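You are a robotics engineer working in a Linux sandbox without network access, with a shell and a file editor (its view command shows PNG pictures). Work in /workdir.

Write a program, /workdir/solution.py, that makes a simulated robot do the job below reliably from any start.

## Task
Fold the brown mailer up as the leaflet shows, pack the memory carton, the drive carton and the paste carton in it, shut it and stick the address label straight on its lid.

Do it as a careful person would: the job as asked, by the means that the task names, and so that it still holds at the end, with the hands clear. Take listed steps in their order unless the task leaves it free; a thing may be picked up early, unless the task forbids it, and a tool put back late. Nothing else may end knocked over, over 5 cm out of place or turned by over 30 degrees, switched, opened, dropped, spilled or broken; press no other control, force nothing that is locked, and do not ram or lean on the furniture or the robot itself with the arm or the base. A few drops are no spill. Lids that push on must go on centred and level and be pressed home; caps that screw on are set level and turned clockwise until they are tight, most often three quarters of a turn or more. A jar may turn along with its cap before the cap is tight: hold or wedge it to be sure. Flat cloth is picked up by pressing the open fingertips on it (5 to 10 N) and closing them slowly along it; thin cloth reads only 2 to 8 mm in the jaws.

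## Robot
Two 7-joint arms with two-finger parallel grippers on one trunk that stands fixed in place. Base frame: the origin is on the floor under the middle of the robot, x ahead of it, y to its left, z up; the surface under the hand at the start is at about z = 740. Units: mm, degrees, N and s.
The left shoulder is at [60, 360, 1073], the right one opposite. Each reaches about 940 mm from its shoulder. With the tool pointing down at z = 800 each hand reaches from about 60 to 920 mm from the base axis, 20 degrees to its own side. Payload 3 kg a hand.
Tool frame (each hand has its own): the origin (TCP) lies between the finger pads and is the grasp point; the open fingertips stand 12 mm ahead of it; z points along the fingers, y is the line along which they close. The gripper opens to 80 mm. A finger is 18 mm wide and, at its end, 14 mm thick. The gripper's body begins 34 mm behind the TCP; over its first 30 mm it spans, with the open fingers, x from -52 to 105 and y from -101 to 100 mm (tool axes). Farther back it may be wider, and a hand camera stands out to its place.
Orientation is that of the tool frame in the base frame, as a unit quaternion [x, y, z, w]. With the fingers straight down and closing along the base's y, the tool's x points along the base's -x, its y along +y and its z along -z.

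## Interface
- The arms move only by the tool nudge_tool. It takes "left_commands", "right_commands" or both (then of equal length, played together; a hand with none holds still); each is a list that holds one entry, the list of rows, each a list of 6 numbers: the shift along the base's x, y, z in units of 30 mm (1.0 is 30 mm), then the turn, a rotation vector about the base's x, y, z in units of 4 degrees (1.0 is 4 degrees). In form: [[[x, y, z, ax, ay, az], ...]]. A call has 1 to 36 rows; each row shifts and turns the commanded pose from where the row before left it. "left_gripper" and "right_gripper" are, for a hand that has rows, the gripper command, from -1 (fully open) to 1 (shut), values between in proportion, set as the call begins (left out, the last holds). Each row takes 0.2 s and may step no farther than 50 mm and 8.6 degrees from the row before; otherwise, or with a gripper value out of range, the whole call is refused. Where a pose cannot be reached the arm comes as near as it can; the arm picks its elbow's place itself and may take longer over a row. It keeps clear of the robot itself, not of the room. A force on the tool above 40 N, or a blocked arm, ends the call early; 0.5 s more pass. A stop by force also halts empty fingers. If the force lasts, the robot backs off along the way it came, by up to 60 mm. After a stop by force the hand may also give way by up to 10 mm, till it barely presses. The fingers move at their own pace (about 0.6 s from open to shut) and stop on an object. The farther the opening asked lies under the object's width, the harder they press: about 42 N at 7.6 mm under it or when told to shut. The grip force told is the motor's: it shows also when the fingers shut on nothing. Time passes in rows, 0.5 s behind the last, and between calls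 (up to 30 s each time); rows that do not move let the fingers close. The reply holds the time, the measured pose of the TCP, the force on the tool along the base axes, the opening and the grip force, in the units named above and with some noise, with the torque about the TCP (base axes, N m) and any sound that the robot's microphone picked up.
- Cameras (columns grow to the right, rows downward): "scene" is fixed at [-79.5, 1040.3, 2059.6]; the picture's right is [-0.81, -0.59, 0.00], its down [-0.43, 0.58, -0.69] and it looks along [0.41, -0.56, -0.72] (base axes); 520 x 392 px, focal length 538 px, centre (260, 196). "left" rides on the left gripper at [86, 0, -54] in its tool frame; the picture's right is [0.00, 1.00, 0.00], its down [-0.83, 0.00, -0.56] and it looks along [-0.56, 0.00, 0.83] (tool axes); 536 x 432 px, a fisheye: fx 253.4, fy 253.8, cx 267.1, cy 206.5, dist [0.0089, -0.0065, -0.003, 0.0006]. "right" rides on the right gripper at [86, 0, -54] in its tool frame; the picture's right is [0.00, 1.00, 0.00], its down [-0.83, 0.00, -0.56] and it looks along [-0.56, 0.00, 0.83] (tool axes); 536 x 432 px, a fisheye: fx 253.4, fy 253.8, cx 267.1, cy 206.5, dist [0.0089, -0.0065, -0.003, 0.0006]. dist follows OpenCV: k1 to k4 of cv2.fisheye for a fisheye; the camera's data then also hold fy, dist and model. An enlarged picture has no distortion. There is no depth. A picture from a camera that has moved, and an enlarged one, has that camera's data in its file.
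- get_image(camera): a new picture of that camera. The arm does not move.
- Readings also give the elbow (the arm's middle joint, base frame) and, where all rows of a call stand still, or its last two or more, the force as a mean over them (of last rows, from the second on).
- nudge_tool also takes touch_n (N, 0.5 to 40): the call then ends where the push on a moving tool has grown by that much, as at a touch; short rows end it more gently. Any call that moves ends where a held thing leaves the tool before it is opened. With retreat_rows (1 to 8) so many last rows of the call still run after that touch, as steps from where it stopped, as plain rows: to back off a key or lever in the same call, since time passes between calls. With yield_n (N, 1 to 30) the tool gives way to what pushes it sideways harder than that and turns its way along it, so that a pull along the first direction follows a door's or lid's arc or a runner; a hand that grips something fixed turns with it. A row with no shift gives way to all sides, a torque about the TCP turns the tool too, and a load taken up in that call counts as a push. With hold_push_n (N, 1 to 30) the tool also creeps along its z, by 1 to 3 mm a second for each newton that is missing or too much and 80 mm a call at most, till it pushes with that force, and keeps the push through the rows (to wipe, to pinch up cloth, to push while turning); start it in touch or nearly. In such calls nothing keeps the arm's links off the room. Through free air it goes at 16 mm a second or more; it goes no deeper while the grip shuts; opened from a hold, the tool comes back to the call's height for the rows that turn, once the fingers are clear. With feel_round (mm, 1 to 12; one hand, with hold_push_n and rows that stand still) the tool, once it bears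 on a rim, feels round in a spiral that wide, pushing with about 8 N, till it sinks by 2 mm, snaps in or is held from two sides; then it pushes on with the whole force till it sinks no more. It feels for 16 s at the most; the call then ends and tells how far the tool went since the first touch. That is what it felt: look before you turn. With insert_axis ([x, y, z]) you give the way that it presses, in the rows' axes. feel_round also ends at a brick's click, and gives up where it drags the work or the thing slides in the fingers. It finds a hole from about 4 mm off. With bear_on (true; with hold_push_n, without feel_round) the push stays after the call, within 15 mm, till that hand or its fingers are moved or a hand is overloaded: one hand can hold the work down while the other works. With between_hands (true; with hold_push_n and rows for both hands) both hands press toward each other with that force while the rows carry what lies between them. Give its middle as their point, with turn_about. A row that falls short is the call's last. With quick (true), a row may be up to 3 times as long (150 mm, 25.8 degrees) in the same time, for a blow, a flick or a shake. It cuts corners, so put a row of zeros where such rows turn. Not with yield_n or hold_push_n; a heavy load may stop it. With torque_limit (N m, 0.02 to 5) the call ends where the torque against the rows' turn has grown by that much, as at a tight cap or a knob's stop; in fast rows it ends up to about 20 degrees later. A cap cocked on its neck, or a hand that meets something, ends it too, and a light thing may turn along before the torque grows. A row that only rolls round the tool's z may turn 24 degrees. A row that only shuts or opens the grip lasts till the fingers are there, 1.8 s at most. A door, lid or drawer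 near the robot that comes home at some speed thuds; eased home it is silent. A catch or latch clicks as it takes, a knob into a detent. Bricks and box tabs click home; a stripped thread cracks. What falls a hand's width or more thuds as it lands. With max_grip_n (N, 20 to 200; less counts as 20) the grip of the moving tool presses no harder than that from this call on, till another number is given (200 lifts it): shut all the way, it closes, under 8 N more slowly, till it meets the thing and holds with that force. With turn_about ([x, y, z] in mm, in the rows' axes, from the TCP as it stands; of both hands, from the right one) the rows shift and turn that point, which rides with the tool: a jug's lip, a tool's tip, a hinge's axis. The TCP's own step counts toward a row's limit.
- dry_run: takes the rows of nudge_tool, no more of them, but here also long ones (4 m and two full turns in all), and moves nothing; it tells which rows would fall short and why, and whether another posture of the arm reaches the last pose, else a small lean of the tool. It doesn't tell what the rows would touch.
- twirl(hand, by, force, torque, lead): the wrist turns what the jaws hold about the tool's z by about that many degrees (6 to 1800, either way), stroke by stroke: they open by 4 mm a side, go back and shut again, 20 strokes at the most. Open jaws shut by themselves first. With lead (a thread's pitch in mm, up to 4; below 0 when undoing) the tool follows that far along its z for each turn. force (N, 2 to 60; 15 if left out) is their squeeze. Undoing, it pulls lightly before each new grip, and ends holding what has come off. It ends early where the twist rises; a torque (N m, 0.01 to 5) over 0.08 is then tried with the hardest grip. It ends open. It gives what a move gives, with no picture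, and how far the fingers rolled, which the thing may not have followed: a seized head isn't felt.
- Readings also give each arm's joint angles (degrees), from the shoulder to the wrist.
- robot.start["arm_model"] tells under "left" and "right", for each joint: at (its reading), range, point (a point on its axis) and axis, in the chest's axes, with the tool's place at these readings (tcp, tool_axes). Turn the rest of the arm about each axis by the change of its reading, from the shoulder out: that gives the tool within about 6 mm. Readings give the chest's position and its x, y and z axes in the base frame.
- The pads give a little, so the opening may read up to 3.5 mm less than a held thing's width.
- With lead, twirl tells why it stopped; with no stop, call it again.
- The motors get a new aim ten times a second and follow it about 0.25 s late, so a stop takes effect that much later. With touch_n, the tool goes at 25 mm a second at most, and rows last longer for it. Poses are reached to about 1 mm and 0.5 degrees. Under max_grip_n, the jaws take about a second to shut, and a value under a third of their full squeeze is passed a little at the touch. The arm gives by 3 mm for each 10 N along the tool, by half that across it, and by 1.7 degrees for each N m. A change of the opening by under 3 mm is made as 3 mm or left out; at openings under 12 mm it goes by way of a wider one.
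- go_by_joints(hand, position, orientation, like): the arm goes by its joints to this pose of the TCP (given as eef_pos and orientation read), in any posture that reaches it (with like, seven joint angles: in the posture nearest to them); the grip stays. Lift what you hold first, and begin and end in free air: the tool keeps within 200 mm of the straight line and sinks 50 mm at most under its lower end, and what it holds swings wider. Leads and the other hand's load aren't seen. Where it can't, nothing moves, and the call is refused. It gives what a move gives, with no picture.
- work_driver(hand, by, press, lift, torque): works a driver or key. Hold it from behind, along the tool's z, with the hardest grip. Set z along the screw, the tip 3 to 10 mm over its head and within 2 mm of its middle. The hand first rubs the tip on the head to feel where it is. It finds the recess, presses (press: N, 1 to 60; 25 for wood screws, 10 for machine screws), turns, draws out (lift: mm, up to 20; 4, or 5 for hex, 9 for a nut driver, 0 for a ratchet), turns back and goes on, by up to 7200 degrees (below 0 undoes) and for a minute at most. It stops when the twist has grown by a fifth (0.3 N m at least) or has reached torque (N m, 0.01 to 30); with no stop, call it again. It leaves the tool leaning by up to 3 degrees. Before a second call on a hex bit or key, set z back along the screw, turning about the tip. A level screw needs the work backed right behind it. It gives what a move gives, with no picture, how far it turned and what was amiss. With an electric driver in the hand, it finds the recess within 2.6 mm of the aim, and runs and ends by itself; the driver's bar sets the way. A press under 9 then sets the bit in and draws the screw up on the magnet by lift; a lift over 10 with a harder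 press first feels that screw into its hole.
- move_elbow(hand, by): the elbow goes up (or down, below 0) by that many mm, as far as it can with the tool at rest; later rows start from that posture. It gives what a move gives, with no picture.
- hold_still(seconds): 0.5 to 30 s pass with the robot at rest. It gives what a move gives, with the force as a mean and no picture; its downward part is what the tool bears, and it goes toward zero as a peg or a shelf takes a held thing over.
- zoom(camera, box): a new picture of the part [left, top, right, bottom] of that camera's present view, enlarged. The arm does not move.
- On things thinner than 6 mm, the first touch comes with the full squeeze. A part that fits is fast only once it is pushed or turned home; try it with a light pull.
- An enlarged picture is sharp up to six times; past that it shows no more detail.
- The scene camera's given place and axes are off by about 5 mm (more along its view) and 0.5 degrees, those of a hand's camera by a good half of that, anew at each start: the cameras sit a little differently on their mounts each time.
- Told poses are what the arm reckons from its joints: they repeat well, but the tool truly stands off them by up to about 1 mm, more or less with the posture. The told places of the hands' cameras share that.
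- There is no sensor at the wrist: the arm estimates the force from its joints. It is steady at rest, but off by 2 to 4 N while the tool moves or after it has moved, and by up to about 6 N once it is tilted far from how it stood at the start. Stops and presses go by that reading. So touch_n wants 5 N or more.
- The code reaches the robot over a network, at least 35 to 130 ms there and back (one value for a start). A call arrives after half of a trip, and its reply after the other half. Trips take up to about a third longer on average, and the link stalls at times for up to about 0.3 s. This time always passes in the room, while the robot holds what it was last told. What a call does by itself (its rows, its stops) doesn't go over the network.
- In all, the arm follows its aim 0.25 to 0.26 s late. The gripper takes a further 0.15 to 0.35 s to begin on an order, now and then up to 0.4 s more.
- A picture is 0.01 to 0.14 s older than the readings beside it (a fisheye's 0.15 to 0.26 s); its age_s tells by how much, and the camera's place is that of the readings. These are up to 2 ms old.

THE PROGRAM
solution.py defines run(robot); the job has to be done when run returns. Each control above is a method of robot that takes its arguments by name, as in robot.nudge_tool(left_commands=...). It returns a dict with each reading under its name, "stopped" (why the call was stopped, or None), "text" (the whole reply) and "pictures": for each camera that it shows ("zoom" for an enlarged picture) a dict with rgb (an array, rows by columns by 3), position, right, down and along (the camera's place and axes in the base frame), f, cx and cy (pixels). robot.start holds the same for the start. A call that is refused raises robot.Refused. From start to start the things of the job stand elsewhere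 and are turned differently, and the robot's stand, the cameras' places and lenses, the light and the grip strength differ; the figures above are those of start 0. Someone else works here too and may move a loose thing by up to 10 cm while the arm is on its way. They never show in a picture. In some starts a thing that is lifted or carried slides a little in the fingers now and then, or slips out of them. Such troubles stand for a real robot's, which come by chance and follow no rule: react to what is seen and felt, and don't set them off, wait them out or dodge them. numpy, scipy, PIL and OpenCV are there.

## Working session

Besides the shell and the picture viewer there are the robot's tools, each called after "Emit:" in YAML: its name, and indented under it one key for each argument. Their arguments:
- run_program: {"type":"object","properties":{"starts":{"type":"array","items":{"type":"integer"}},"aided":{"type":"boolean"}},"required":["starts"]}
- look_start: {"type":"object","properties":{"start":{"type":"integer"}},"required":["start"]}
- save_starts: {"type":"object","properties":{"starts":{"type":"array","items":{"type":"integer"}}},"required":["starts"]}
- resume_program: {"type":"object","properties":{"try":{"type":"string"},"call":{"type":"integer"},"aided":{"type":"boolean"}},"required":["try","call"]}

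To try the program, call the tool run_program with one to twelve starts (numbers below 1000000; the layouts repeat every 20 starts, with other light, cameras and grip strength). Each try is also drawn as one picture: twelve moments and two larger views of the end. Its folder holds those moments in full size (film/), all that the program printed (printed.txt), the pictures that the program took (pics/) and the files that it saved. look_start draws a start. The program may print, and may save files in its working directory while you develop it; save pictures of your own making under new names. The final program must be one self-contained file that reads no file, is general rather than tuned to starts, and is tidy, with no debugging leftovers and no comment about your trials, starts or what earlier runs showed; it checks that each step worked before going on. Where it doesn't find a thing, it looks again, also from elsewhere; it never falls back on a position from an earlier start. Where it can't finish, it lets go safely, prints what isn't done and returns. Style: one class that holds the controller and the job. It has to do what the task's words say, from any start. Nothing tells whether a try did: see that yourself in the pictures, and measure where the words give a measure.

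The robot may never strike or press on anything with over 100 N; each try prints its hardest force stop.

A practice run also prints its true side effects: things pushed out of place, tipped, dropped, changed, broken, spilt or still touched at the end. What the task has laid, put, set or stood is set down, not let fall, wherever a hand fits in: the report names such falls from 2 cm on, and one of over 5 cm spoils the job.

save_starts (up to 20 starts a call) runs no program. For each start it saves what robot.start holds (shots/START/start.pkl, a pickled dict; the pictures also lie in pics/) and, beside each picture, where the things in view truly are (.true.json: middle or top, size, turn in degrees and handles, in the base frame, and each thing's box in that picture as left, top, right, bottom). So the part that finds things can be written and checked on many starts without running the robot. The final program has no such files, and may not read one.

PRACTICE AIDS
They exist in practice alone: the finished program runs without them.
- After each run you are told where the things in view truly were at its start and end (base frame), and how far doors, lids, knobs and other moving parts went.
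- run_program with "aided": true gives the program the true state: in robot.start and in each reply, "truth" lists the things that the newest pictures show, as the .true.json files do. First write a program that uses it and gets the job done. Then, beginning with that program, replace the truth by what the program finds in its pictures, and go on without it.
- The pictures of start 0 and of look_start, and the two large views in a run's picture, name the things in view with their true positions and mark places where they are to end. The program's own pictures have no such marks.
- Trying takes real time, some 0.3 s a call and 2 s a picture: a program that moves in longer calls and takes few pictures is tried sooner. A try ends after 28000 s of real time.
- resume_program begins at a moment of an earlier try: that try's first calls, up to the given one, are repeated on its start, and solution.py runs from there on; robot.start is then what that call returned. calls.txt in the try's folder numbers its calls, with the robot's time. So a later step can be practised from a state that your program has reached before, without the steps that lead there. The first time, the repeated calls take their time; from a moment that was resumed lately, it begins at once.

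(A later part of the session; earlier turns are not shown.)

View /tmp/o.png

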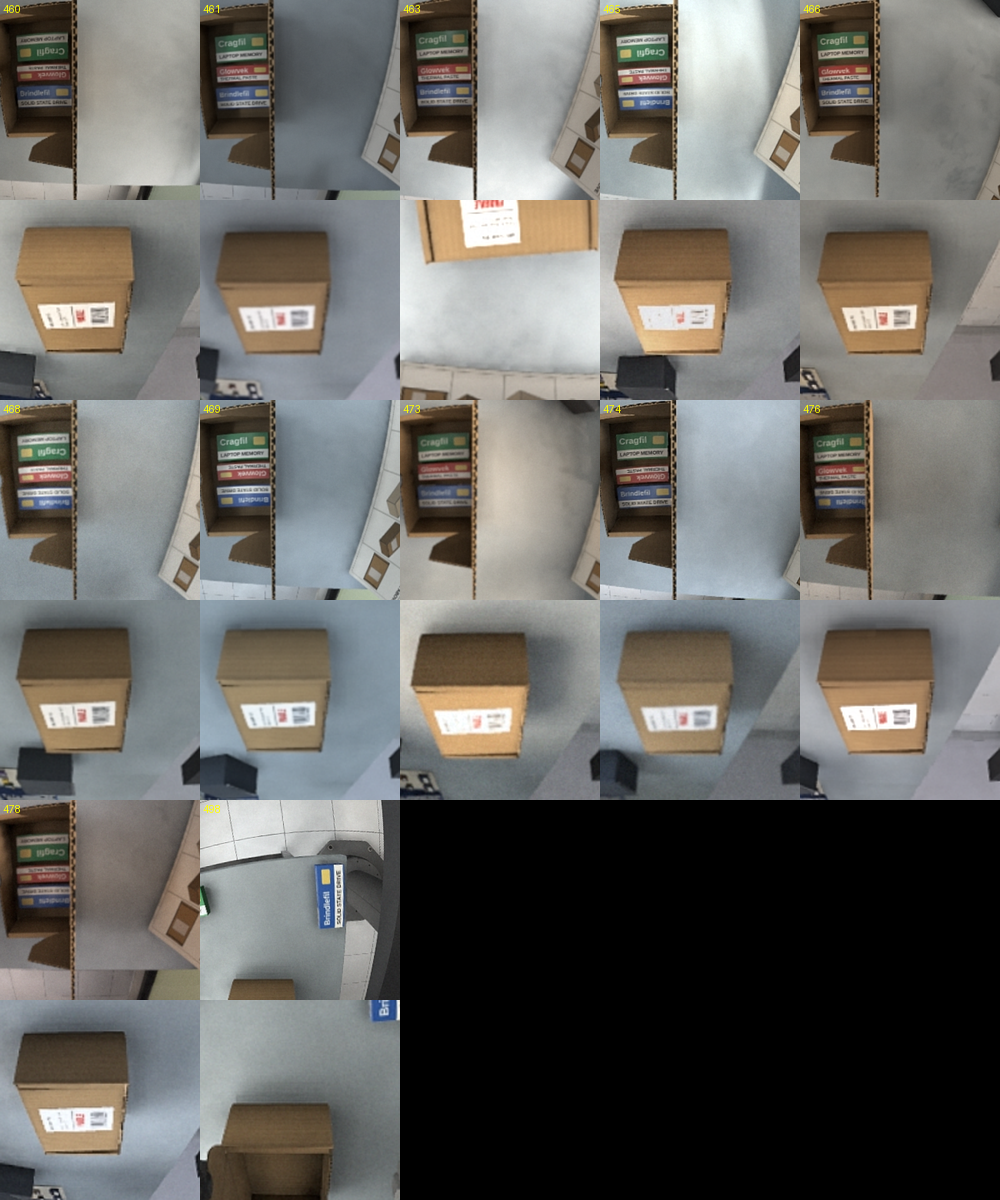

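```bash
cd /workdir && sed -n 300,628p src/d_job.py
```

```text
    def fold_back_ear(self, side):
        self.pin_beside(-side, 100 if side > 0 else 135)
        self.lift_flap('back ear', side, 9, 150, 3)
        self.check_fold(HAND[side], f'{HAND[side]} back ear', 60)

    def raise_back(self):
        """Creases the back wall by way of the right wing, and ends with the right hand holding the lid upright."""
        if self.folds['back'] > 25:
            return
        if self.folds['right wing'] < 40:
            self.pin_beside(1, 135)
            self.lift_flap('wing', -1, 9, 105, 2)
            self.check_fold(RIGHT, 'right wing', 40)
            self.release()
        self.put_pin(LEFT, 0, 200, 5)
        self.rest(RIGHT, FROM_SIDE)
        self.hover(RIGHT, lambda: self.wing_grip(0, 62, radius=95), 100, 44)
        self.move(RIGHT, [self.wing_grip(0, 62)], 20)
        self.clamp(RIGHT, 'wing')
        self.move(RIGHT, [self.wing_grip(back, np.interp(back, (0, 80), (62, 0)), min(5, back / 2))
                          for back in (5, 10, 15, 20, 28, 36, 44, 52, 60, 68, 76, 84, 91)], 25, 8.5)
        self.wait(3)
        self.move(RIGHT, [self.wing_grip(back, np.interp(back, (44, 85), (25, 0)), 2) for back in range(84, 43, -8)], 28, 8.5)
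        self.folds.update({'back': 42, 'right wing': 24})
        self.grip(RIGHT, 76, 3)
        self.move(RIGHT, [self.corner_pose(-1, 42, 2, 0, 15, 124, 76), self.corner_pose(-1, 42, 2, 0, 34, 104, 88),
                          self.corner_pose(-1, 42, 2)], 20, 8)
        self.folds['right wing'] = 2
        self.stand_lid(-1)

    def stand_lid(self, side):
        """Grips the lid's corner, stands the back wall upright on the table and lets the other hand go."""
        hand = HAND[side]
        self.clamp(hand, 'lid')
        self.move(hand, [self.corner_pose(side, back, np.interp(back, (42, 60), (2, 10))) for back in range(round(self.folds['back']) + 8, 85, 8)]
                  + [self.corner_pose(side, *LID_HOLD)], 20, 8.5)
        self.press_down(hand, 16, 10)
        self.folds.update(back=89, lid=2)
        if self.held_by == 'lid':
            self.leave_lid(-side)
            self.press_down(hand, 16)
        elif self.holder:
            self.release(100)
        self.hold(hand, 'lid')

    def leave_lid(self, side):
        """Lets go of the lid's corner, and on the way turns the wing back out of the side wall's way."""
        behind = self.corner_pose(side, 89, 1, v=122, radius=74)
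        spread = shifted(behind, self.along(40 * X))
        self.grip(HAND[side], 44)
        self.move(HAND[side], [self.corner_pose(side, 89, 1, v=105, radius=100), behind, spread, spread, spread], 15)
        self.move(HAND[side], [behind, self.corner_pose(side, 89, 1, 60, v=122, radius=74)])

    def take_lid(self, side):
        """The hand on one side takes the lid's corner, if need be from the other hand."""
        hand, back, lid = HAND[side], self.folds['back'], self.folds['lid']
        if self.holder == hand:
            return
        if back < 75:
            self.take_front(-side)
        self.rest(hand, FROM_SIDE)
        if self.held_by == 'lid':
            self.hop(hand, self.corner_pose(side, back, lid, 70), 150, 50)
        else:
            self.hover(hand, lambda: self.corner_pose(side, back, lid, 70), 150, 50 if back > 75 else 76)
        self.move(hand, [self.corner_pose(side, back, lid)], 20)
        self.stand_lid(side)

    def crease_wall(self, side):
        """Raises a side wall by its inner wall, which leaves both standing half way."""
        hand = HAND[side]
        if self.folds[f'{hand} inner'] < 35:
            self.lift_flap('inner', side, 8, 112, 1)
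        self.move(hand, [self.straddle_pose(side, 45, 230, 90, 22)], 30, grip=45)
        self.move(hand, [self.straddle_pose(side, 45, 205, 24, 22), self.inner_grip(side, 2, 66)], 15)
        self.grip(hand, 20)
        self.clamp(hand, 'inner wall')
        self.folds.update({f'{hand} outer': 46, f'{hand} inner': 46})
        self.move(hand, [self.inner_grip(side, *slopes) for slopes in
                         ((12, 74), (24, 82), (35, 90), (50, 99), (60, 104), (70, 109), (80, 113), (90, 116))], 12)
        self.wait(3.5)
        self.move(hand, [self.inner_grip(side, *slopes) for slopes in ((75, 108), (60, 100), (50, 95))], 15)
        self.grip(hand, 58, 3)
        self.move(hand, [self.inner_grip(side, 50, 95, 100)])

    def seat_wall(self, side):
        """Pinches the doubled wall, which brings its tabs over the slots, and presses them in with the palm.

        A hard pinch creases the wall; only a light one lets the inner wall slide down.
        """
        hand, pose, hard = HAND[side], self.straddle_pose(side, 9.5, 99.4, 33, 0), True
        for _ in range(7):
            pinch = [shifted(pose, rise * Z) for rise in np.linspace(-1, 3 * hard, 6)]
            if self.play({hand: pinch}, grips={hand: 0 if hard else 9.5}):
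                self.play({hand: pinch[2:]})
            pose = vec(*self.pose(hand)[0][:2], pose[0][2]), pose[1]
            closed = self.opening(hand) < 12.5
            if closed and not hard:
                self.push(hand, -Z, 29, [pose] * 9)
            hard = not closed
            self.play({hand: [shifted(self.pose(hand), Z)] * 3}, grips={hand: 30})
            self.push(hand, -Z, 24, [pose] * 6)
            self.play({hand: [shifted(self.pose(hand), 5 * Z)] * 2}, grips={hand: 26})
            if self.clicks >= 2:
                return

    def fold_wall(self, side):
        hand = HAND[side]

        def jaws(opening, *path):
            return [self.straddle_pose(side, opening, *point) for point in path]

        self.take_lid(-side)
        self.rest(hand)
        if self.folds[f'{hand} outer'] < 25:
            self.crease_wall(side)
        self.clicks = 0
        self.move(hand, jaws(58, (240, 120, 35), (215, 50, 45)), 30, grip=58)
        self.move(hand, jaws(58, (150, 38, 45)), 12)
        self.move(hand, jaws(58, (124, 44, 42), (110, 50, 34)), 10)
        self.move(hand, jaws(58, (100, 55, 25), (98.5, 52, 12)), 8)
        self.play({hand: jaws(40, (98.5, 46, 5), (98.5, 37, 0))}, 8, grips={hand: 40})
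        self.play({hand: jaws(24, (99, 34, 0))}, 8, grips={hand: 24})
        self.seat_wall(side)
        self.play({hand: [shifted(self.pose(hand), 6 * Z)] * 3}, 4, grips={hand: 40})
        self.shift(hand, 70 * Z, 25)
        self.folds.update({f'{hand} outer': 90, f'{hand} top': 90, f'{hand} inner': 90,
                           f'{hand} front ear': 90, f'{hand} back ear': 90, 'front': 88})
        self.move(hand, [self.tcp((-25, side * 130, 140), self.aim[hand][1]), self.tcp((-10, side * 240, 150), downward(180))], 45)
        if self.clicks < 2:
            self.folds.update({f'{hand} outer': 52, f'{hand} top': 50, f'{hand} inner': 60})
            raise RuntimeError(f'the {hand} wall has not latched')
        self.look(hand, folds=[f'{hand} outer'])
        if self.folds[f'{hand} outer'] < 70:
            raise RuntimeError(f'the {hand} wall has sprung open')
        self.folds[f'{hand} outer'] = 90

    # ---- Cartons ----

    def seek(self, hand, find, place):
        """Finds a thing near its last place, else from higher up and from elsewhere."""
        views = []
        for x, y, z in [(None, None, None), (*place[:2], 1010), (450, SIDE[hand] * 250, 1080), (650, SIDE[hand] * 250, 1050), (500, 0, 1080)]:
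            if x:
                self.play({hand: [shifted(self.aim[hand], Z * max(1010 - self.aim[hand][0][2], 0))]}, 48)
                self.play({hand: self.winding(hand, (vec(min(x, 750), y, z), downward(180, -15)))}, 48, 8.5, {hand: 80})
            views = views[-1:] + [self.picture(hand)]
            found, score = find(views, place, 320 if x else 115)
            if score > 0.5:
                return found
        raise RuntimeError('a thing is not found')

    def carton_pose(self, name, place):
        """The grip on the upper half of a carton; far from the shoulder the hand leans."""
        outward = place[:2] - SHOULDER[RIGHT]
        lean = np.interp(np.linalg.norm(outward), (REACH, REACH + 80), (0, 20))
        rotation = turn(vec(*polar(bearing(outward) - 90), 0), lean) @ self.carton_grip(place[2])
        return vec(*place[:2], TABLE + CARTONS[name][0][2] - 8) - TIP * rotation[:, 2], rotation

    @staticmethod
    def roomy(pose, up=0):
        """So far above a pose, and farther out if the right wrist would come too near its shoulder there."""
        outward = (pose[0] - WRIST * pose[1][:, 2])[:2] - SHOULDER[RIGHT]
        return shifted(pose, vec(*unit(outward) * max(NEAR - np.linalg.norm(outward), 0), up))

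    def lane(self, height, rotation):
        """The way from beside the box to its front, past the upright lid."""
        return [self.roomy(self.tcp((-25, v, height), rotation)) for v in (-262, -175)]

    def round_lid(self, pose, height, grip=None):
        """Hops to a pose on the right of the mailer, by way of the lane that is clear of the upright lid."""
        start, end = self.local(self.aim[RIGHT][0]), self.local(pose[0])
        if self.folds['back'] > 25 and min(start[0], end[0]) < 160 and max(start[0], end[0]) > 0:
            for (u, v, _), rotation in ((start, self.aim[RIGHT][1]), (end, pose[1])):
                if v > -265:
                    self.hop(RIGHT, self.roomy((self.placed(vec(u, -265, height + TIP), self.place), rotation)), height, grip)
        self.hop(RIGHT, pose, height, grip)

    def slide_box(self, goal):
        """Slides the box by its right wall."""
        self.hover(RIGHT, lambda: shifted(self.straddle_pose(-1, 36, 112.6, 110, 0), self.along(-20 * X)), 110, 36)
        self.move(RIGHT, [self.straddle_pose(-1, 36, 112.6, z, 0) for z in (90, 50)], 20)
        self.clamp(RIGHT, 'side wall', 14)
        self.hold(RIGHT, 'wall')
        self.slide(self.route(goal, (0, 0)))
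        self.release()

    def make_way(self, name):
        """Slides the box to the left if it keeps the hand from a carton."""
        goals = self.place + np.arange(0, 161, 10)[:, None] * self.along(Y)
        gaps = self.gaps(self.zone(BESIDE_BOX), self.cartons[name][None], goals)[:, 0]
        if self.folds['back'] > 25 and gaps[0] < min(-6, gaps.max() - 6):
            goal, lane = goals[np.argmax(gaps >= min(8, gaps.max()))], self.lane(125, downward(180, 5))
            self.shift(LEFT, goal - self.place)
            self.round_lid(lane[0], 113)
            self.slide_box(goal)
            self.move(RIGHT, self.lane(125, downward(180, 5))[::-1], 48)

    def pick(self, name):
        """Lifts a carton off the table. Gives the pose in which it was gripped."""
        width = CARTONS[name][0][1]

        def find(views, guess, span):
            return self.find_carton(views, name, guess, span)

        for _ in range(4):
            before = self.cartons[name]
            self.round_lid(self.roomy(self.carton_pose(name, before), 70), 78, width + 22)
            self.cartons[name] = self.seek(RIGHT, find, before)
            self.make_way(name)
            if np.linalg.norm(self.roomy(self.carton_pose(name, self.cartons[name]), 70)[0] - self.aim[RIGHT][0]) < 15:
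                break
        pose = self.carton_pose(name, self.cartons[name])
        self.move(RIGHT, self.winding(RIGHT, shifted(pose, 22 * Z)), grip=width + 22)
        self.move(RIGHT, [pose], 8, touch_n=20)
        self.grip(RIGHT, 0, 3, max_grip_n=20)
        if abs(self.opening(RIGHT) - width + 1) > 3.5:
            raise RuntimeError(f'the {name} carton is not in the jaws')
        self.carried, pose = name, self.aim[RIGHT]
        self.move(RIGHT, [shifted(pose, 20 * Z), self.roomy(pose, 30)])
        return pose

    def set_down(self, pose):
        self.move(RIGHT, [shifted(pose, 12 * Z)], 20)
        self.play({RIGHT: [pose]}, 5, touch_n=8)
        opening = CARTONS[self.carried][0][1] + 5
        self.carried = None
        self.grip(RIGHT, opening, max_grip_n=200)
        self.move(RIGHT, [shifted(self.aim[RIGHT], 20 * Z), self.roomy(self.aim[RIGHT], 70)], 30)

    def park(self, name, place):
        """Puts a carton where it is out of the way."""
        (position, rotation), before = self.pick(name), self.cartons[name]
        camera = bearing(rotation[:, 0])
        change = wrap(2 * (camera + place[2] - before[2] + 110)) / 2 - 110 - camera
        pose = self.placed(position - vec(*before[:2], TABLE), (*place[:2], change)), turn(Z, change) @ rotation
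        self.hop(RIGHT, shifted(pose, 30 * Z), 36)
        self.set_down(pose)
        self.cartons[name] = self.seek(RIGHT, lambda views, guess, span: self.find_carton(views, name, guess, span), place)
        if np.linalg.norm(self.cartons[name][:2] - place[:2]) > 15:
            raise RuntimeError(f'the {name} carton is not where it was put')

    def in_box(self, name):
        """Looks down into the box for the carton's colour, and takes the hand back to the lane."""
        self.move(RIGHT, [self.tcp((-25, CARTONS[name][1], 125), downward(180, 5))], 30)
        view = self.picture(RIGHT)
        self.move(RIGHT, self.lane(125, downward(180, 5))[::-1], 48)
        spots = np.stack(np.meshgrid(np.arange(-50, 51, 4.0), np.arange(-86, 87, 4.0), [19.0]), -1).reshape(-1, 3)
        pixels = self.project(view, self.placed(spots, self.place))
        return 16 * (self.sample(view[name], pixels) * self.sample(view['seen'], pixels, 0) > 0.5).sum() > 400

    def pack(self, name):
        _, v, roll = CARTONS[name]
        rotation = turn(X, roll) @ downward(180, 5)
        if self.holder:
            self.release()
        if self.postures[LEFT] != FROM_SIDE:
            self.rest(LEFT, FROM_SIDE)
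        self.move(LEFT, [self.tcp((40, 260, 230), downward(90, 45))], 40, 8)
        self.rest(RIGHT)
        if self.packing == name:
            lane = self.lane(125, downward(180, 5))
            self.round_lid(lane[0], 113)
            self.move(RIGHT, lane, 48)
            if self.in_box(name):
                return
        self.pick(name)
        self.packing = name
        self.round_lid(self.lane(50, rotation)[0], 36)
        self.move(RIGHT, self.lane(112, rotation)[:1], 35)
        self.look(LEFT, RIGHT)
        self.move(RIGHT, self.lane(112, rotation) + [self.tcp((-4, across, 112), rotation) for across in (-110, v)], 35)
        if self.look(RIGHT) > 12:
            raise RuntimeError('the mailer has moved')
        self.move(RIGHT, [self.tcp((-4, v, 112), rotation), self.tip((-1, v, 85), rotation), self.tip((-1, v, 55), rotation)], 20)
        self.set_down(self.tip((3.5, v, 27.5), rotation))
        if not self.in_box(name):
            raise RuntimeError(f'the {name} carton is not in the box')

    # ---- Shutting ----

    def carry_box(self):
        goal = self.box_place()
        if self.distance(self.place, goal) > 25:
            self.slide_box(goal)

    def fold_wing(self, side):
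        """One hand holds the upright lid by the top of its tuck flap, near the wing that the other one folds."""
        hand, other, name = HAND[side], HAND[-side], f'{HAND[side]} wing'

        def top(height, u=0):
            return self.tcp(LID_HINGE + (u, side * 35, height), downward(-side * 90))

        self.rest(other, HIGH_ELBOW)
        self.rest(hand, FROM_SIDE)
        self.hover(other, lambda: top(225, -55), 280, 60)
        self.move(other, [top(220), top(160)], 20)
        self.clamp(other, 'tuck flap')
        self.hold(other, 'tuck')
        self.move(hand, [shifted(self.wing_pose(side, 0, 130, 20), 70 * Z), shifted(self.wing_pose(side, 0, 60, 20), 45 * Z)], 45, 8.5, 0)
        self.move(hand, [self.wing_pose(side, 0, gap=20)] + [self.wing_pose(side, angle) for angle in range(0, 91, 15)], 20)
        self.move(hand, [self.wing_pose(side, angle) for angle in range(104, 161, 14)], 12)
        self.wait(2)
        self.move(hand, [self.wing_pose(side, angle) for angle in (140, 120, 100, 85)]
                  + [shifted(self.wing_pose(side, 85, gap=gap), up * Z) for gap, up in ((25, 0), (40, 32), (90, 32))])
        self.folds[name] = 88
        self.release()
        self.look(LEFT, RIGHT, folds=[name])
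        if self.folds[name] < 65:
            raise RuntimeError(f'the {name} is not folded')

    def side_view(self):
        """From where the left camera sees how the lid and its tuck flap stand."""
        return self.tcp((20, 230, 170), downward(90, 60))

    def pin_box(self):
        """The left fingertips come in from the side and hold the box down by the top of its wall."""
        self.rest(LEFT, FROM_SIDE)
        self.hover(LEFT, self.side_view, 150, 80, ['lid', 'tuck'] if self.folds['tuck'] else [])
        self.move(LEFT, [self.pin_pose(-36, 130, 55, 88)], 35, grip=0)
        self.pin(LEFT, -36, 90, 55, 68.3)

    def crease_tuck(self):
        """Stands the lid upright by its tuck flap, and bends the flap so far that it stays half way over."""
        lid, tuck = self.folds['lid'], self.folds['tuck']
        self.move(RIGHT, [self.tuck_grip(tuck, 70, lid)], 30, grip=40)
        self.move(RIGHT, [self.tuck_grip(tuck, 0, lid)], 20)
        self.clamp(RIGHT, 'tuck flap')
        if lid > 12:
```

```bash
cd /workdir && cat runs/103_start498/printed.txt; echo ----; cat runs/103_start463/printed.txt; ls runs/103_start463; head -30 runs/103_start498/calls.txt | cut -c1-260
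```

```text
Trying again to find the things: stopped (right hand): the force on the tool passed its limit at 40 N (the readings are from after the stop) (hand on the other arm); the commanded pose is now the measured one
Trying again to find the things: go_by_joints was refused: it found no way there; nothing moved
Trying again to move the drive carton aside: the drive carton is not in the jaws
Trying again to fold the right wall: the right arm falls short
Trying again to fold the right wall: the right wall has not latched
Trying again to fold the right wall: the right wall has not latched
Trying again to fold the right wall: the right wall has not latched
Gave up: fold the right wall: the right wall has not latched. Not done: fold the right wall; pack the memory carton; pack the drive carton; pack the paste carton; slide the box within reach of both arms; fold the left wing; fold the right wing; shut the lid; stick the label on; check the label.
----
Trying again to stick the label on: stopped in row 6 (right hand): the force on the tool passed its limit at 40 N (the readings are from after the stop); the commanded pose is now the measured one
Trying again to stick the label on: a thing is not found
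Trying again to stick the label on: a thing is not found
Trying again to stick the label on: a thing is not found
Gave up: stick the label on: a thing is not found. Not done: stick the label on; check the label.
calls.txt
film
film.png
pics
printed.txt
solution.py
1 1.7 s nudge_tool
2 2.8 s hold_still
3 3.0 s get_image
4 4.2 s hold_still
5 4.3 s get_image
6 9.1 s nudge_tool
7 10.2 s hold_still
8 10.3 s get_image
9 11.6 s hold_still
10 11.7 s get_image
11 13.7 s nudge_tool
12 14.9 s hold_still
13 15.0 s get_image
14 16.3 s hold_still
15 16.4 s get_image
16 19.5 s hold_still
17 19.6 s get_image
18 20.9 s nudge_tool
19 24.7 s nudge_tool
20 25.9 s hold_still
21 26.0 s get_image
22 28.5 s nudge_tool
23 29.5 s nudge_tool
24 30.7 s hold_still
25 30.8 s get_image
26 32.7 s nudge_tool
27 33.9 s nudge_tool
28 35.0 s hold_still
29 35.2 s get_image
30 37.2 s nudge_tool
```

View /workdir/runs/103_start498/film.png

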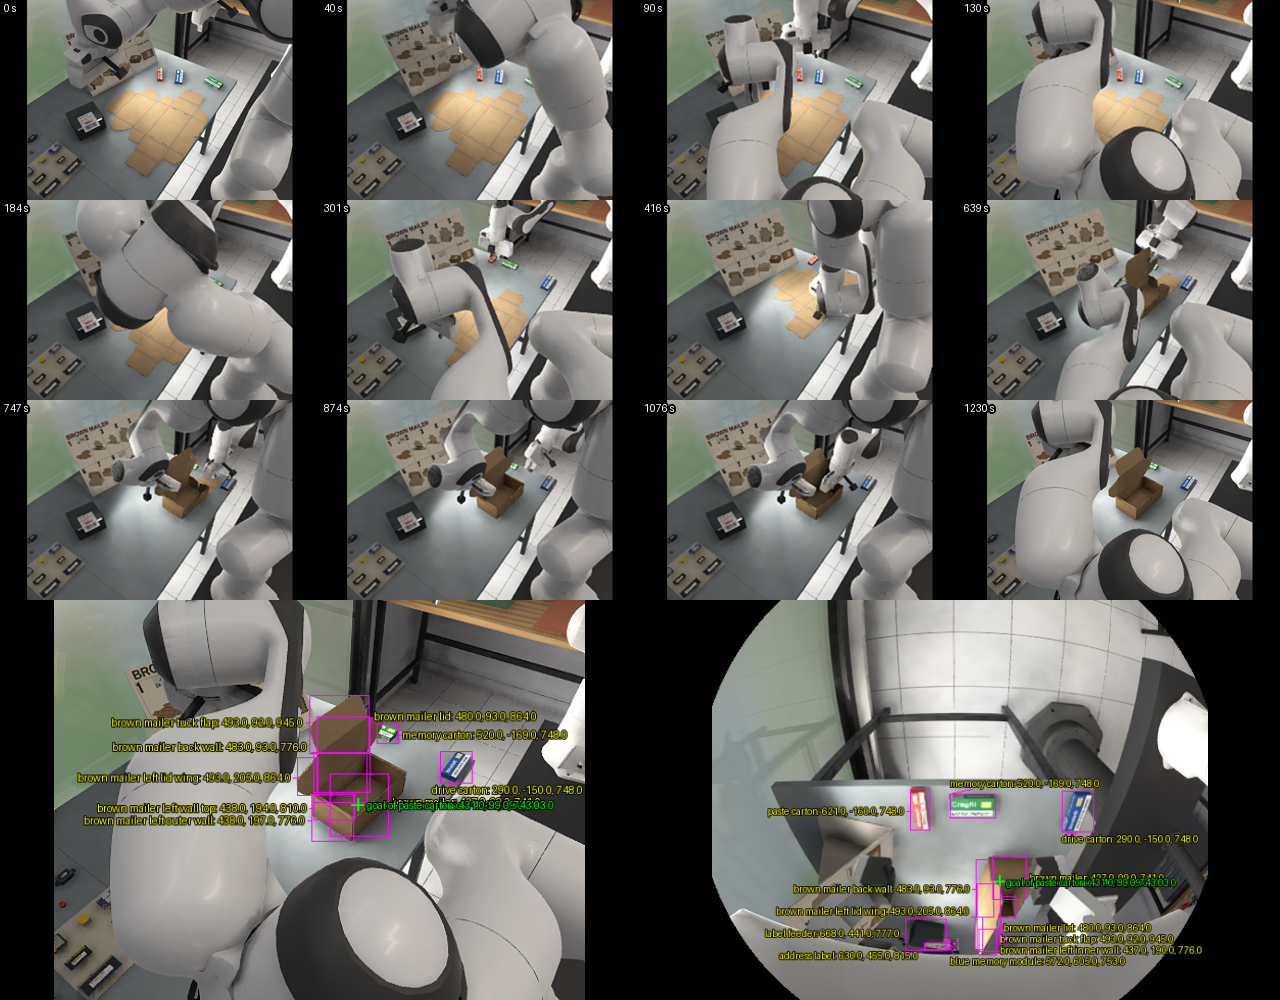

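View /workdir/runs/103_start463/film.png

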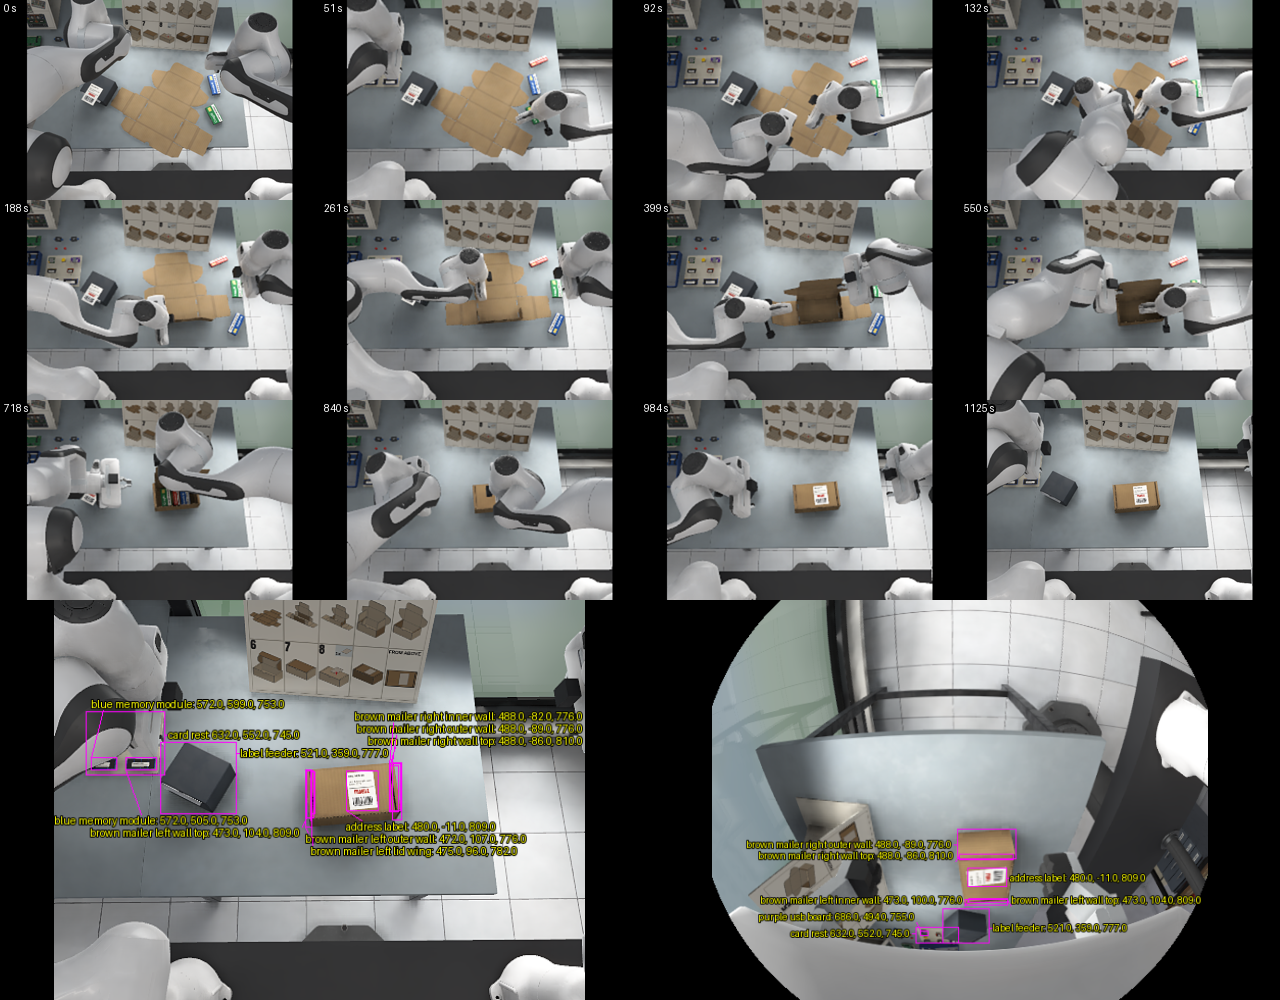

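```bash
cd /workdir && cat src/c_plan.py
```

```text
    # ---- Room to work ----

    @staticmethod
    def zone(polygons):
        """Distance to a set of polygons in the mailer's frame, below zero inside, on a raster of 2 mm."""
        free = np.ones((600, 600), np.uint8)
        for polygon in polygons:
            cv2.fillPoly(free, [np.round(np.array(polygon) / 2 + 300).astype(np.int32)], 0)
        return 2 * (ndimage.distance_transform_edt(free) - ndimage.distance_transform_edt(1 - free))

    @staticmethod
    def gaps(zone, points, places):
        """Distances from base-frame points to a zone, with the mailer at each of the places."""
        offsets = (points[:, 0] - places[..., :1]) + 1j * (points[:, 1] - places[..., 1:2])
        local = offsets * np.exp(-1j * np.radians(places[..., 2:]))
        return zone[tuple(np.clip(part / 2 + 300.5, 0, 599).astype(int) for part in (local.imag, local.real))]

    @staticmethod
    def carton_grip(heading):
        return downward(wrap(2 * (heading + 110)) / 2 - 110, 5)

    def route(self, goals, bulge):
        """Places that the blank passes on its way to each goal."""
        shares = np.linspace(0, 1, 13)[1:, None]
        change = goals[..., None, :] - self.place
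        change[..., 2] = wrap(change[..., 2])
        return self.place + shares * change + np.sin(np.pi * shares) * vec(*bulge, 0)

    def plan(self):
        """Chooses where to fold the blank, its way there, and new places for cartons that are in the way."""
        blank, hands, fingers, lid = (self.zone(polygons) for polygons in (BLANK, BLANK + HANDS, BLANK + FINGERS, BESIDE_BOX))
        goals = np.stack(np.meshgrid(np.arange(400, 601, 10.0), np.arange(-160, 261, 10.0), np.arange(-20, 31, 5.0)), -1).reshape(-1, 3)
        feeder = self.feeder_rim()
        costs = (((goals - WORK_PLACE) / (40, 110, 15)) ** 2).sum(1)
        costs += 12 * lack(10, abs(goals[:, 2] - 0.06 * goals[:, 1])) ** 2
        for side, hand in HAND.items():
            for u, v, wanted, weight in WRISTS:
                wrists = goals[:, :2] + polar(goals[:, 2], u, side * v).T
                costs += weight * lack(np.linalg.norm(wrists - SHOULDER[hand], axis=1), wanted) ** 2
        costs += lack(self.gaps(hands, feeder, goals).min(1), 18) ** 2 + lack(self.gaps(hands, self.back, goals).min(1), 5) ** 2
        for corner in oblong(-40, 30, -240, 240) + oblong(-90, 30, -100, 100):
            spots = goals[:, :2] + polar(goals[:, 2], *corner).T
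            costs += lack(spots[:, 0] - self.near_edge, 0) ** 2 + lack(spots[:, 1] - self.right_edge, 15) ** 2
        goals, costs = goals[np.argsort(costs)[:1500]], np.sort(costs)[:1500]
        in_way = {name: (self.gaps(fingers, self.carton_rim(name, place), goals).min(1) < 7)
                  | (self.gaps(lid, place[None], goals)[:, 0] < 0)
                  | (np.linalg.norm(place[:2] - SHOULDER[RIGHT]) > REACH + 15) for name, place in self.cartons.items()}
        options = []
        for bulge in [(0, 0)] + [polar(angle, size) for size in (35, 70, 110) for angle in range(0, 360, 45)]:
            routes = self.route(goals, bulge)
            total = costs + np.hypot(*bulge) / 40 + lack(routes[..., 0].min(1) - self.near_edge, 35) ** 2
            for points, wanted in ((feeder, 8), (self.back, 0)):
                wanted = min(wanted, self.gaps(blank, points, self.place).min())
                total += lack(self.gaps(blank, points, routes).min((1, 2)), wanted) ** 2
            moved = {name: in_way[name] | (self.gaps(blank, self.carton_rim(name, place), routes).min((1, 2)) < 5)
                     for name, place in self.cartons.items()}
            total += 1.5 * sum(moved.values())
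            options += [(total[k], routes[k], [name for name in moved if moved[name][k]]) for k in np.argsort(total)[:300]]
        options.sort(key=lambda option: option[0])
        for _, route, names in options[:1] + options[1:40:3] + options[40:3000:25]:
            places = dict(self.cartons)
            for name in names:
                places[name] = self.parking(name, places, route, blank, fingers, lid)
                if places[name] is None:
                    break
            else:
                return route, {name: places[name] for name in names}
        raise RuntimeError('there is no room to fold the mailer')

    def parking(self, name, places, route, blank, fingers, lid):
        """The nearest place where a carton is out of the way and easy to pick up again, or None."""
        spots = GRID[::2, ::2].reshape(-1, 3)
        reach = np.linalg.norm(spots[:, :2] - SHOULDER[RIGHT], axis=1)
        keep = (reach < REACH - 10) & (self.gaps(lid, spots, route[-1]) > 8) & (self.gaps(fingers, spots, route[-1]) > 20)
        keep &= ((spots - vec(*route[-1, :2], TABLE)) @ turn(Z, route[-1, 2]))[:, 1] < -120
        keep &= spots[:, 0] < np.interp(spots[:, 1], self.back[:, 1], ndimage.minimum_filter1d(self.back[:, 0], 21)) - 70
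        spots, best = spots[keep & (spots[:, 0] > self.near_edge) & (spots[:, 1] > self.right_edge)], (np.inf, None)
        for heading in range(0, 180, 30):
            rims, rooms = (spots[:, None] + self.carton_rim(name, (0, 0, heading), room) * (1, 1, 0) for room in (0, 22))

            def gap(zone, where, points=rims):
                return self.gaps(zone, points.reshape(-1, 3), where).reshape(len(where), *points.shape[:2]).min((0, 2))

            free = (rims[..., 0].min(1) > self.near_edge + 5) & (rims[..., 1].min(1) > self.right_edge + 5)
            cramp = NEAR - np.linalg.norm((spots - WRIST * self.carton_grip(heading)[:, 2])[:, :2] - SHOULDER[RIGHT], axis=1)
            free &= cramp < 86
            free &= (gap(fingers, route[-1:]) > 12) & (gap(blank, np.vstack([self.place, route])) > 12)
            for other, place in places.items():
                if other != name:
                    length, width, _ = CARTONS[other][0]
                    local = abs((rooms - vec(*place[:2], TABLE)) @ turn(Z, place[2]))
                    free &= np.maximum(local[..., 0] - length / 2, local[..., 1] - width / 2).min(1) > 14
            costs = np.linalg.norm(spots[:, :2] - places[name][:2], axis=1) + abs(wrap(2 * (heading - places[name][2]))) / 6
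            costs += 4 * np.maximum(cramp - 15, 0)
            if free.any() and costs[free].min() < best[0]:
                best = costs[free].min(), vec(*spots[free][costs[free].argmin(), :2], heading)
        return best[1]

    def box_place(self):
        """Where the packed box suits both arms and leaves them room."""
        goals = np.stack(np.meshgrid(np.arange(420, 561, 10.0), np.arange(-120, 201, 10.0), (0, 5, 10)), -1).reshape(-1, 3)
        zone = self.zone(SHUTTING)
        costs = (((goals - BOX_PLACE) / (20, 50, 6)) ** 2).sum(1)
        costs += lack(self.gaps(zone, self.feeder_rim(), goals).min(1), 15) ** 2 + lack(self.gaps(zone, self.back, goals).min(1), 0) ** 2 / 4
        costs += lack(goals[:, 0] - self.near_edge, 60) ** 2 + lack(goals[:, 1] - self.right_edge, 130) ** 2
        return goals[costs.argmin()]
```

```bash
cd /workdir && cat src/a_head.py
```

```text
"""Folds the mailer, packs the three cartons, shuts the lid and sticks the address label on it.

Lengths are in mm and angles in degrees. A pose is (position, rotation matrix) in the base frame,
and a place is (x, y, heading) on the table. The mailer's frame has its origin on the table under
the middle of its floor, u toward the lid and v to the left. A side is 1 for left and -1 for right.
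"""
import itertools
import re

import cv2
import numpy as np
from scipy import ndimage
from scipy.spatial.transform import Rotation

LEFT, RIGHT = 'left', 'right'
HAND = {1: LEFT, -1: RIGHT}
SIDE = {LEFT: 1, RIGHT: -1}
X, Y, Z = np.eye(3)
TABLE = 740.0
TIP = 12.0
HALF = 1.35


def vec(*values):
    return np.array(values, float)


def unit(vector):
    return vector / np.linalg.norm(vector)


def turn(axis, degrees):
    return Rotation.from_rotvec(np.radians(degrees) * axis).as_matrix()


def polar(degrees, along=1.0, across=0.0):
    c, s = np.cos(np.radians(degrees)), np.sin(np.radians(degrees))
    return vec(along * c - across * s, along * s + across * c)


def bearing(vector):
    return np.degrees(np.arctan2(vector[1], vector[0]))


def rising(degrees):
    """The direction that rises from +u by an angle."""
    return turn(-Y, degrees) @ X


def frame(z, x):
    z = unit(z)
    x = unit(x - z * (x @ z))
    return np.column_stack([x, np.cross(z, x), z])


def downward(camera, lean=0):
    """Fingers down and the camera toward a bearing; the hand leans toward its camera."""
    return turn(Z, camera) @ turn(Y, lean) @ frame(-Z, X)


def shifted(pose, shift):
    return pose[0] + shift, pose[1]


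def ramp(values, low, high):
    return np.clip((values - low) / (high - low), 0, 1)


def lack(gap, wanted):
    return np.maximum(wanted - gap, 0) / 5


def wrap(degrees):
    return (degrees + 180) % 360 - 180


def oblong(u0, u1, v0, v1):
    return [(u0, v0), (u1, v0), (u1, v1), (u0, v1)]


def mirrored(corners, su, sv):
    return [(su * u, sv * v) for u, v in corners]


EAR = [(59, 95.2), (59, 145), (65, 148), (107, 148), (121, 124), (123.3, 95.2)]
WING = [(128, 87), (130, 100), (138, 115), (153, 132), (174, 147), (208, 147), (228, 87)]
TUCK = [(234, 83), (278, 83), (291, 76), (296.5, 63)]
FRONT = [(-56.5, 95.2), (-125.3, 95.2), (-125.3, 12), (-116, 5)]
# name: parent, a point of the crease, the crease's axis, outline on the flat blank
PANELS = {
    'floor': (None, None, None, oblong(-56.5, 56.5, -98, 98)),
    'front': ('floor', (-56.5, 0), Y, FRONT + mirrored(FRONT, 1, -1)[::-1]),
    'back': ('floor', (56.5, 0), -Y, oblong(56.5, 124.5, -95.2, 95.2)),
    'lid': ('back', (124.5, 0), -Y, oblong(124.5, 234, -87, 87)),
    'tuck': ('lid', (234, 0), -Y, TUCK + mirrored(TUCK, 1, -1)[::-1]),
}
for _side, _name in HAND.items():
    PANELS.update({f'{_name} {part}': (parent, (0, _side * crease), _side * X, mirrored(corners, 1, _side))
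                   for part, parent, crease, corners in (
                       ('front ear', 'front', 95.2, mirrored(EAR, -1, 1)),
                       ('back ear', 'back', 95.2, EAR),
                       ('wing', 'lid', 87, WING),
                       ('outer', 'floor', 98, oblong(-58.5, 58.5, 98, 166.3)),
                       ('top', f'{_name} outer', 166.3, oblong(-54.5, 54.5, 166.3, 173.1)),
                       ('inner', f'{_name} top', 173.1, [(-54, 173.1), (54, 173.1), (51, 240.5), (-51, 240.5)]))})
# How a flat flap on the left is lifted by its edge: the point of its crease, the bearing and distance of the
# edge from there, the bearing of the camera, the hand's lean, and how far it moves aside after the first lift.
FLAPS = {
    'front': ((-56.5, 22), 180, 69, 90, 10, 58),
    'back ear': ((86, 95.2), 90, 53.3, 90, 8, 0),
    'wing': ((191, 87), 90, 60, 90, 8, 0),
    'inner': ((0, 169.7), 90, 70.8, 180, 0, 0),
}
LOOSE = {'back': 2, 'lid': 5, 'tuck': 5, 'left wing': 6, 'right wing': 6}
LID_HINGE = vec(56.5, 0, 69.35)
LID_LENGTH = 109.5
LID_HOLD = 91.5, -1
# name: size, its v in the box, and the roll that keeps the outer finger off the wall
CARTONS = {'memory': ((85, 46, 16), 43, 6), 'drive': ((98, 40, 16), -46, -6), 'paste': ((90, 28, 17), -3, 0)}
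LABEL_HEIGHT = 75.0
LABEL_V = -18.0
LABEL_PITCH = 50
# Postures of a resting arm: the camera's bearing and the lean of the left hand, and the joint angles. With the
# elbow out for work from above and up for work from the side, the arms keep clear of each other and of their stops.
FROM_ABOVE = 90, 0, [-85, 74, 110, 127, -65, 95, -44]
FROM_SIDE = 90, 50, [20, -2, -36, 129, 48, 77, -128]
CAMERA_UP = -90, -50, [20, -2, -36, 129, 48, 77, 52]
HIGH_ELBOW = 90, 0, [-11, -10, 11, 133, 2, 57, -92]

CELL = 5.0
GRID = np.stack(np.meshgrid(np.arange(100, 1100, CELL), np.arange(-650, 750, CELL), [TABLE], indexing='ij'), axis=-1)[:, :, 0]
SHOULDER = {LEFT: vec(60, 360), RIGHT: vec(60, -360)}
WRIST = 207
NEAR, REACH = 358, 775
WORK_PLACE = vec(485, 40, 0)
BOX_PLACE = vec(505, 10, 5)
# In the mailer's frame: the blank, where the hands' bodies and the fingers come down to the height of the
# feeder and of a carton, and where the box and its upright lid keep a hand from a carton.
BLANK = [panel[3] for panel in PANELS.values()]
HANDS = [oblong(-200, 190, -200, 198), oblong(-200, 104, -275, 272), oblong(-110, 56, -310, 310), oblong(-42, 36, -362, 362)]
FINGERS = [oblong(70, 102, -176, 0), oblong(175, 207, -175, 0), oblong(-14, 14, -278, 0)]
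SHUTTING = [oblong(-100, 115, -245, 245), oblong(-60, 225, -150, 100)]
WRISTS = (-20, 285, 345, 1), (-88, 105, 340, 0.2)
BESIDE_BOX = [oblong(-20, 130, -258, 0), oblong(-130, 0, -210, 0)]


class MailerJob:
    def __init__(self, robot):
        self.robot = robot
        self.reading = dict(robot.start)
        self.aim = {hand: self.pose(hand) for hand in SIDE}
        self.mounts = {hand: np.zeros(6) for hand in SIDE}
        self.rims = {name: self.outline([(*corner, HALF) for corner in panel[3]]) for name, panel in PANELS.items()}
        self.postures = dict.fromkeys(SIDE)
        self.clicks = 0
        self.place = None
        self.folds = dict.fromkeys(PANELS, 0.0)
        self.holder = self.held_by = self.anchor = None
        self.cartons = {}
        self.carried = self.packing = None
        self.label = None
        self.near_edge = self.right_edge = self.back = None
        self.work_place = None

    # ---- Controller ----

    def call(self, control, **arguments):
        try:
            reply = getattr(self.robot, control)(**arguments)
        except self.robot.Refused as refusal:
            raise RuntimeError(f'{control} was refused: {refusal}') from None
        self.reading.update(reply)
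        self.clicks += reply['text'].partition('heard:')[2].partition('\n')[0].count('click')
        return reply

    def pose(self, hand):
        return vec(*self.reading[hand + '_eef_pos']), Rotation.from_quat(self.reading[hand + '_orientation']).as_matrix()

    def opening(self, hand):
        return self.reading[hand + '_grip_width']

    def force(self, hand):
        return vec(*self.reading[hand + '_contact_force'])

    @staticmethod
    def rows(poses, step, spin):
        """Rows that lead through the poses, none longer than the step or turning more than the spin."""
        rows = []
        for (start, before), (end, after) in zip(poses, poses[1:]):
            shift, twist = end - start, Rotation.from_matrix(after @ before.T).as_rotvec(degrees=True)
            count = max(1, int(np.ceil(max(np.linalg.norm(shift) / step, np.linalg.norm(twist) / spin) - 1e-6)))
            rows += [np.r_[shift / 30 / count, twist / 4 / count].tolist()] * count
        return rows

    def rows_played(self):
        """After a stop that only tells of card leaving the jaws, how many rows had been played; else 0."""
        stop = self.reading['stopped'] or ''
        return int(re.search(r'row (\d+)', stop)[1]) if 'held thing left' in stop and not self.carried else 0

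    def play(self, paths, step=25, spin=6, grips=None, **options):
        """Takes each hand through its poses. Gives what ended that early, or None."""
        rows = {hand: self.rows([self.aim[hand], *poses], step, spin) for hand, poses in paths.items()}
        count = max(len(entry) for entry in rows.values())
        options.update({hand + '_gripper': float(1 - opening / 40) for hand, opening in (grips or {}).items() if opening is not None})
        for first in range(0, count, 36):
            for hand, entry in rows.items():
                options[hand + '_commands'] = [(entry + [[0.0] * 6] * count)[first:min(first + 36, count)]]
            reply = self.call('nudge_tool', **options)
            if reply['stopped']:
                break
        if self.rows_played():
            paths = {hand: [pose for index, pose in enumerate(poses, 1) if index == len(poses)
                            or len(self.rows([self.aim[hand], *poses[:index]], step, spin)) >= first + self.rows_played()]
                     for hand, poses in paths.items()}
            self.aim = {hand: self.pose(hand) for hand in SIDE}
            return self.play(paths, step, spin, **options)
        trouble = reply['stopped']
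        if trouble:
            self.aim = {hand: self.pose(hand) for hand in SIDE}
            return trouble
        for hand, poses in paths.items():
            position, rotation = self.pose(hand)
            off = np.linalg.norm(position - poses[-1][0])
            skew = np.degrees(Rotation.from_matrix(rotation @ poses[-1][1].T).magnitude())
            astray = np.linalg.norm(self.force(hand)) < 5 and (off > 2.5 or skew > 2)
            short = 'short by' in reply['text']
            self.aim[hand] = (position, rotation) if short or astray else poses[-1]
            if short and (off > 8 or skew > 6):
                trouble = f'the {hand} arm falls short'
        return trouble

    def move(self, hand, poses, step=25, spin=6, grip=None, **options):
        trouble = self.play({hand: poses}, step, spin, {hand: grip}, **options)
        if trouble:
            raise RuntimeError(trouble)

    def shift(self, hand, shift, step=35):
        self.move(hand, [shifted(self.aim[hand], shift)], step)

    def grip(self, hand, opening, rows=2, **options):
        self.move(hand, [self.aim[hand]] * rows, grip=opening, **options)

    def wait(self, seconds):
        self.call('hold_still', seconds=seconds)

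    def winding(self, hand, pose):
        """The way to a pose that turns the camera round the side on which the wrist has room."""
        start, middle = self.aim[hand], 95 * SIDE[hand]
        change = wrap(bearing(pose[1][:, 0]) - middle) - wrap(bearing(start[1][:, 0]) - middle)
        return [((start[0] + pose[0]) / 2, turn(Z, change / 2) @ start[1]), pose] if abs(change) > 150 else [pose]

    def hop(self, hand, pose, height=100, grip=None, step=25):
        """Goes up, across with the fingertips at that height or more, and down to a pose."""
        def lifted(low):
            return shifted(low, Z * max(TABLE + TIP + height - low[0][2], 0))

        if self.aim[hand][0][2] < TABLE + TIP + height - 1:
            self.move(hand, [lifted(self.aim[hand])], 45)
        self.move(hand, self.winding(hand, lifted(pose)), 48, 8.5, grip)
        if pose[0][2] < TABLE + TIP + height - 1:
            self.move(hand, [pose], step)

    def push(self, hand, axis, force, poses):
        """Goes through the poses, one a row, keeping up a push along the axis. Gives the push at the end."""
        self.call('nudge_tool', **{hand + '_commands': [self.rows(poses, 50, 8.6)]}, hold_push_n=force, insert_axis=axis.tolist())
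        if self.rows_played():
            return self.push(hand, axis, force, poses[self.rows_played() - 1:])
        pushing = -self.force(hand) @ axis
        self.aim[hand] = self.pose(hand)[0] + axis * max(pushing, 0) * 0.35, poses[-1][1]
        return pushing

    def press_down(self, hand, force, rows=8):
        return self.push(hand, -Z, force, [self.aim[hand]] * rows)

    def swing(self, hand, pose, like):
        """Goes to a pose by the joints, into the posture nearest to the given angles."""
        order = dict(hand=hand, position=pose[0].tolist(), orientation=Rotation.from_matrix(pose[1]).as_quat().tolist(), like=like)
        try:
            reply = self.call('go_by_joints', **order)
        except RuntimeError:
            self.play({hand: self.winding(hand, pose)}, 48, 8.5)
            reply = self.call('go_by_joints', **order)
        self.aim[hand] = self.pose(hand)
        if reply['stopped']:
            raise RuntimeError(reply['stopped'])

    def chain(self, hand, angles):
        """For rows of joint angles: the tool's position and rotation, and each joint's axis and a point on it."""
        model = self.robot.start['arm_model'][hand]
        rotation, shift, axes, points = np.tile(np.eye(3), (len(angles), 1, 1)), vec(*self.reading['chest position']), [], []
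        for axis, point, change in zip(model['axis'], model['point'], (angles - model['at']).T):
            axes.append(rotation @ axis)
            points.append(rotation @ point + shift)
            rotation = rotation @ turn(unit(vec(*axis)), change[:, None])
            shift = points[-1] - rotation @ point
        return rotation @ model['tcp'] + shift, rotation @ np.transpose(model['tool_axes']), np.stack(axes, 1), np.stack(points, 1)

    def posture_for(self, hand, poses):
        """Joint angles at the first pose from which the arm follows the others far from its stops, with its elbow high."""
        low, high = np.transpose(self.robot.start['arm_model'][hand]['range'])
        angles, first, merit = np.random.default_rng(0).uniform(low + 15, high - 15, (300, 7)), None, 25
        for pose in poses:
            before = angles
            for _ in range(70 if first is None else 8):
                position, rotation, axes, points = self.chain(hand, angles)
                error = np.hstack([(pose[0] - position) / 300, Rotation.from_matrix(pose[1] @ rotation.transpose(0, 2, 1)).as_rotvec()])
                off = np.linalg.norm(error, axis=1, keepdims=True)
                slopes = np.concatenate([np.cross(axes, position[:, None] - points) / 300, axes], axis=2)
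                change = slopes @ np.linalg.solve(slopes.transpose(0, 2, 1) @ slopes + 1e-3 * np.eye(6), error[..., None])
                angles = np.clip(angles + np.degrees(change[..., 0]) / np.maximum(off / 0.3, 1), low, high)
            if first is None:
                first = before = angles
            merit = np.min([np.broadcast_to(merit, len(angles)), np.minimum(angles - low, high - angles).min(1), 25 - 3000 * off[:, 0],
                            50 - abs(angles - before).max(1), (points[:, 3, 2] - 1000) / 5, (SIDE[hand] * points[:, 3, 1] - 30) / 4], axis=0)
        return first[np.argmax(merit - 0.01 * abs(first - self.reading[hand + '_joint angles']).sum(1))].tolist()

    def rest(self, hand, posture=FROM_ABOVE):
        """Takes a hand high up on its own side, and its arm into a known posture."""
        camera, lean, angles = posture
        pose = vec(540, SIDE[hand] * 360, 1050), downward(SIDE[hand] * camera, lean)
        above = shifted(self.aim[hand], Z * max(1020 - self.aim[hand][0][2], 0))
        self.play({hand: [above, ((above[0] + 2 * pose[0]) / 3, above[1])]}, 48)
        self.swing(hand, pose, angles)
        self.postures[hand] = posture

    def picture(self, hand):
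        """A view from a hand's camera, taken once the arm has settled."""
        self.wait(0.5)
        return self.develop(hand, self.call('get_image', camera=hand)['pictures'][hand])
```

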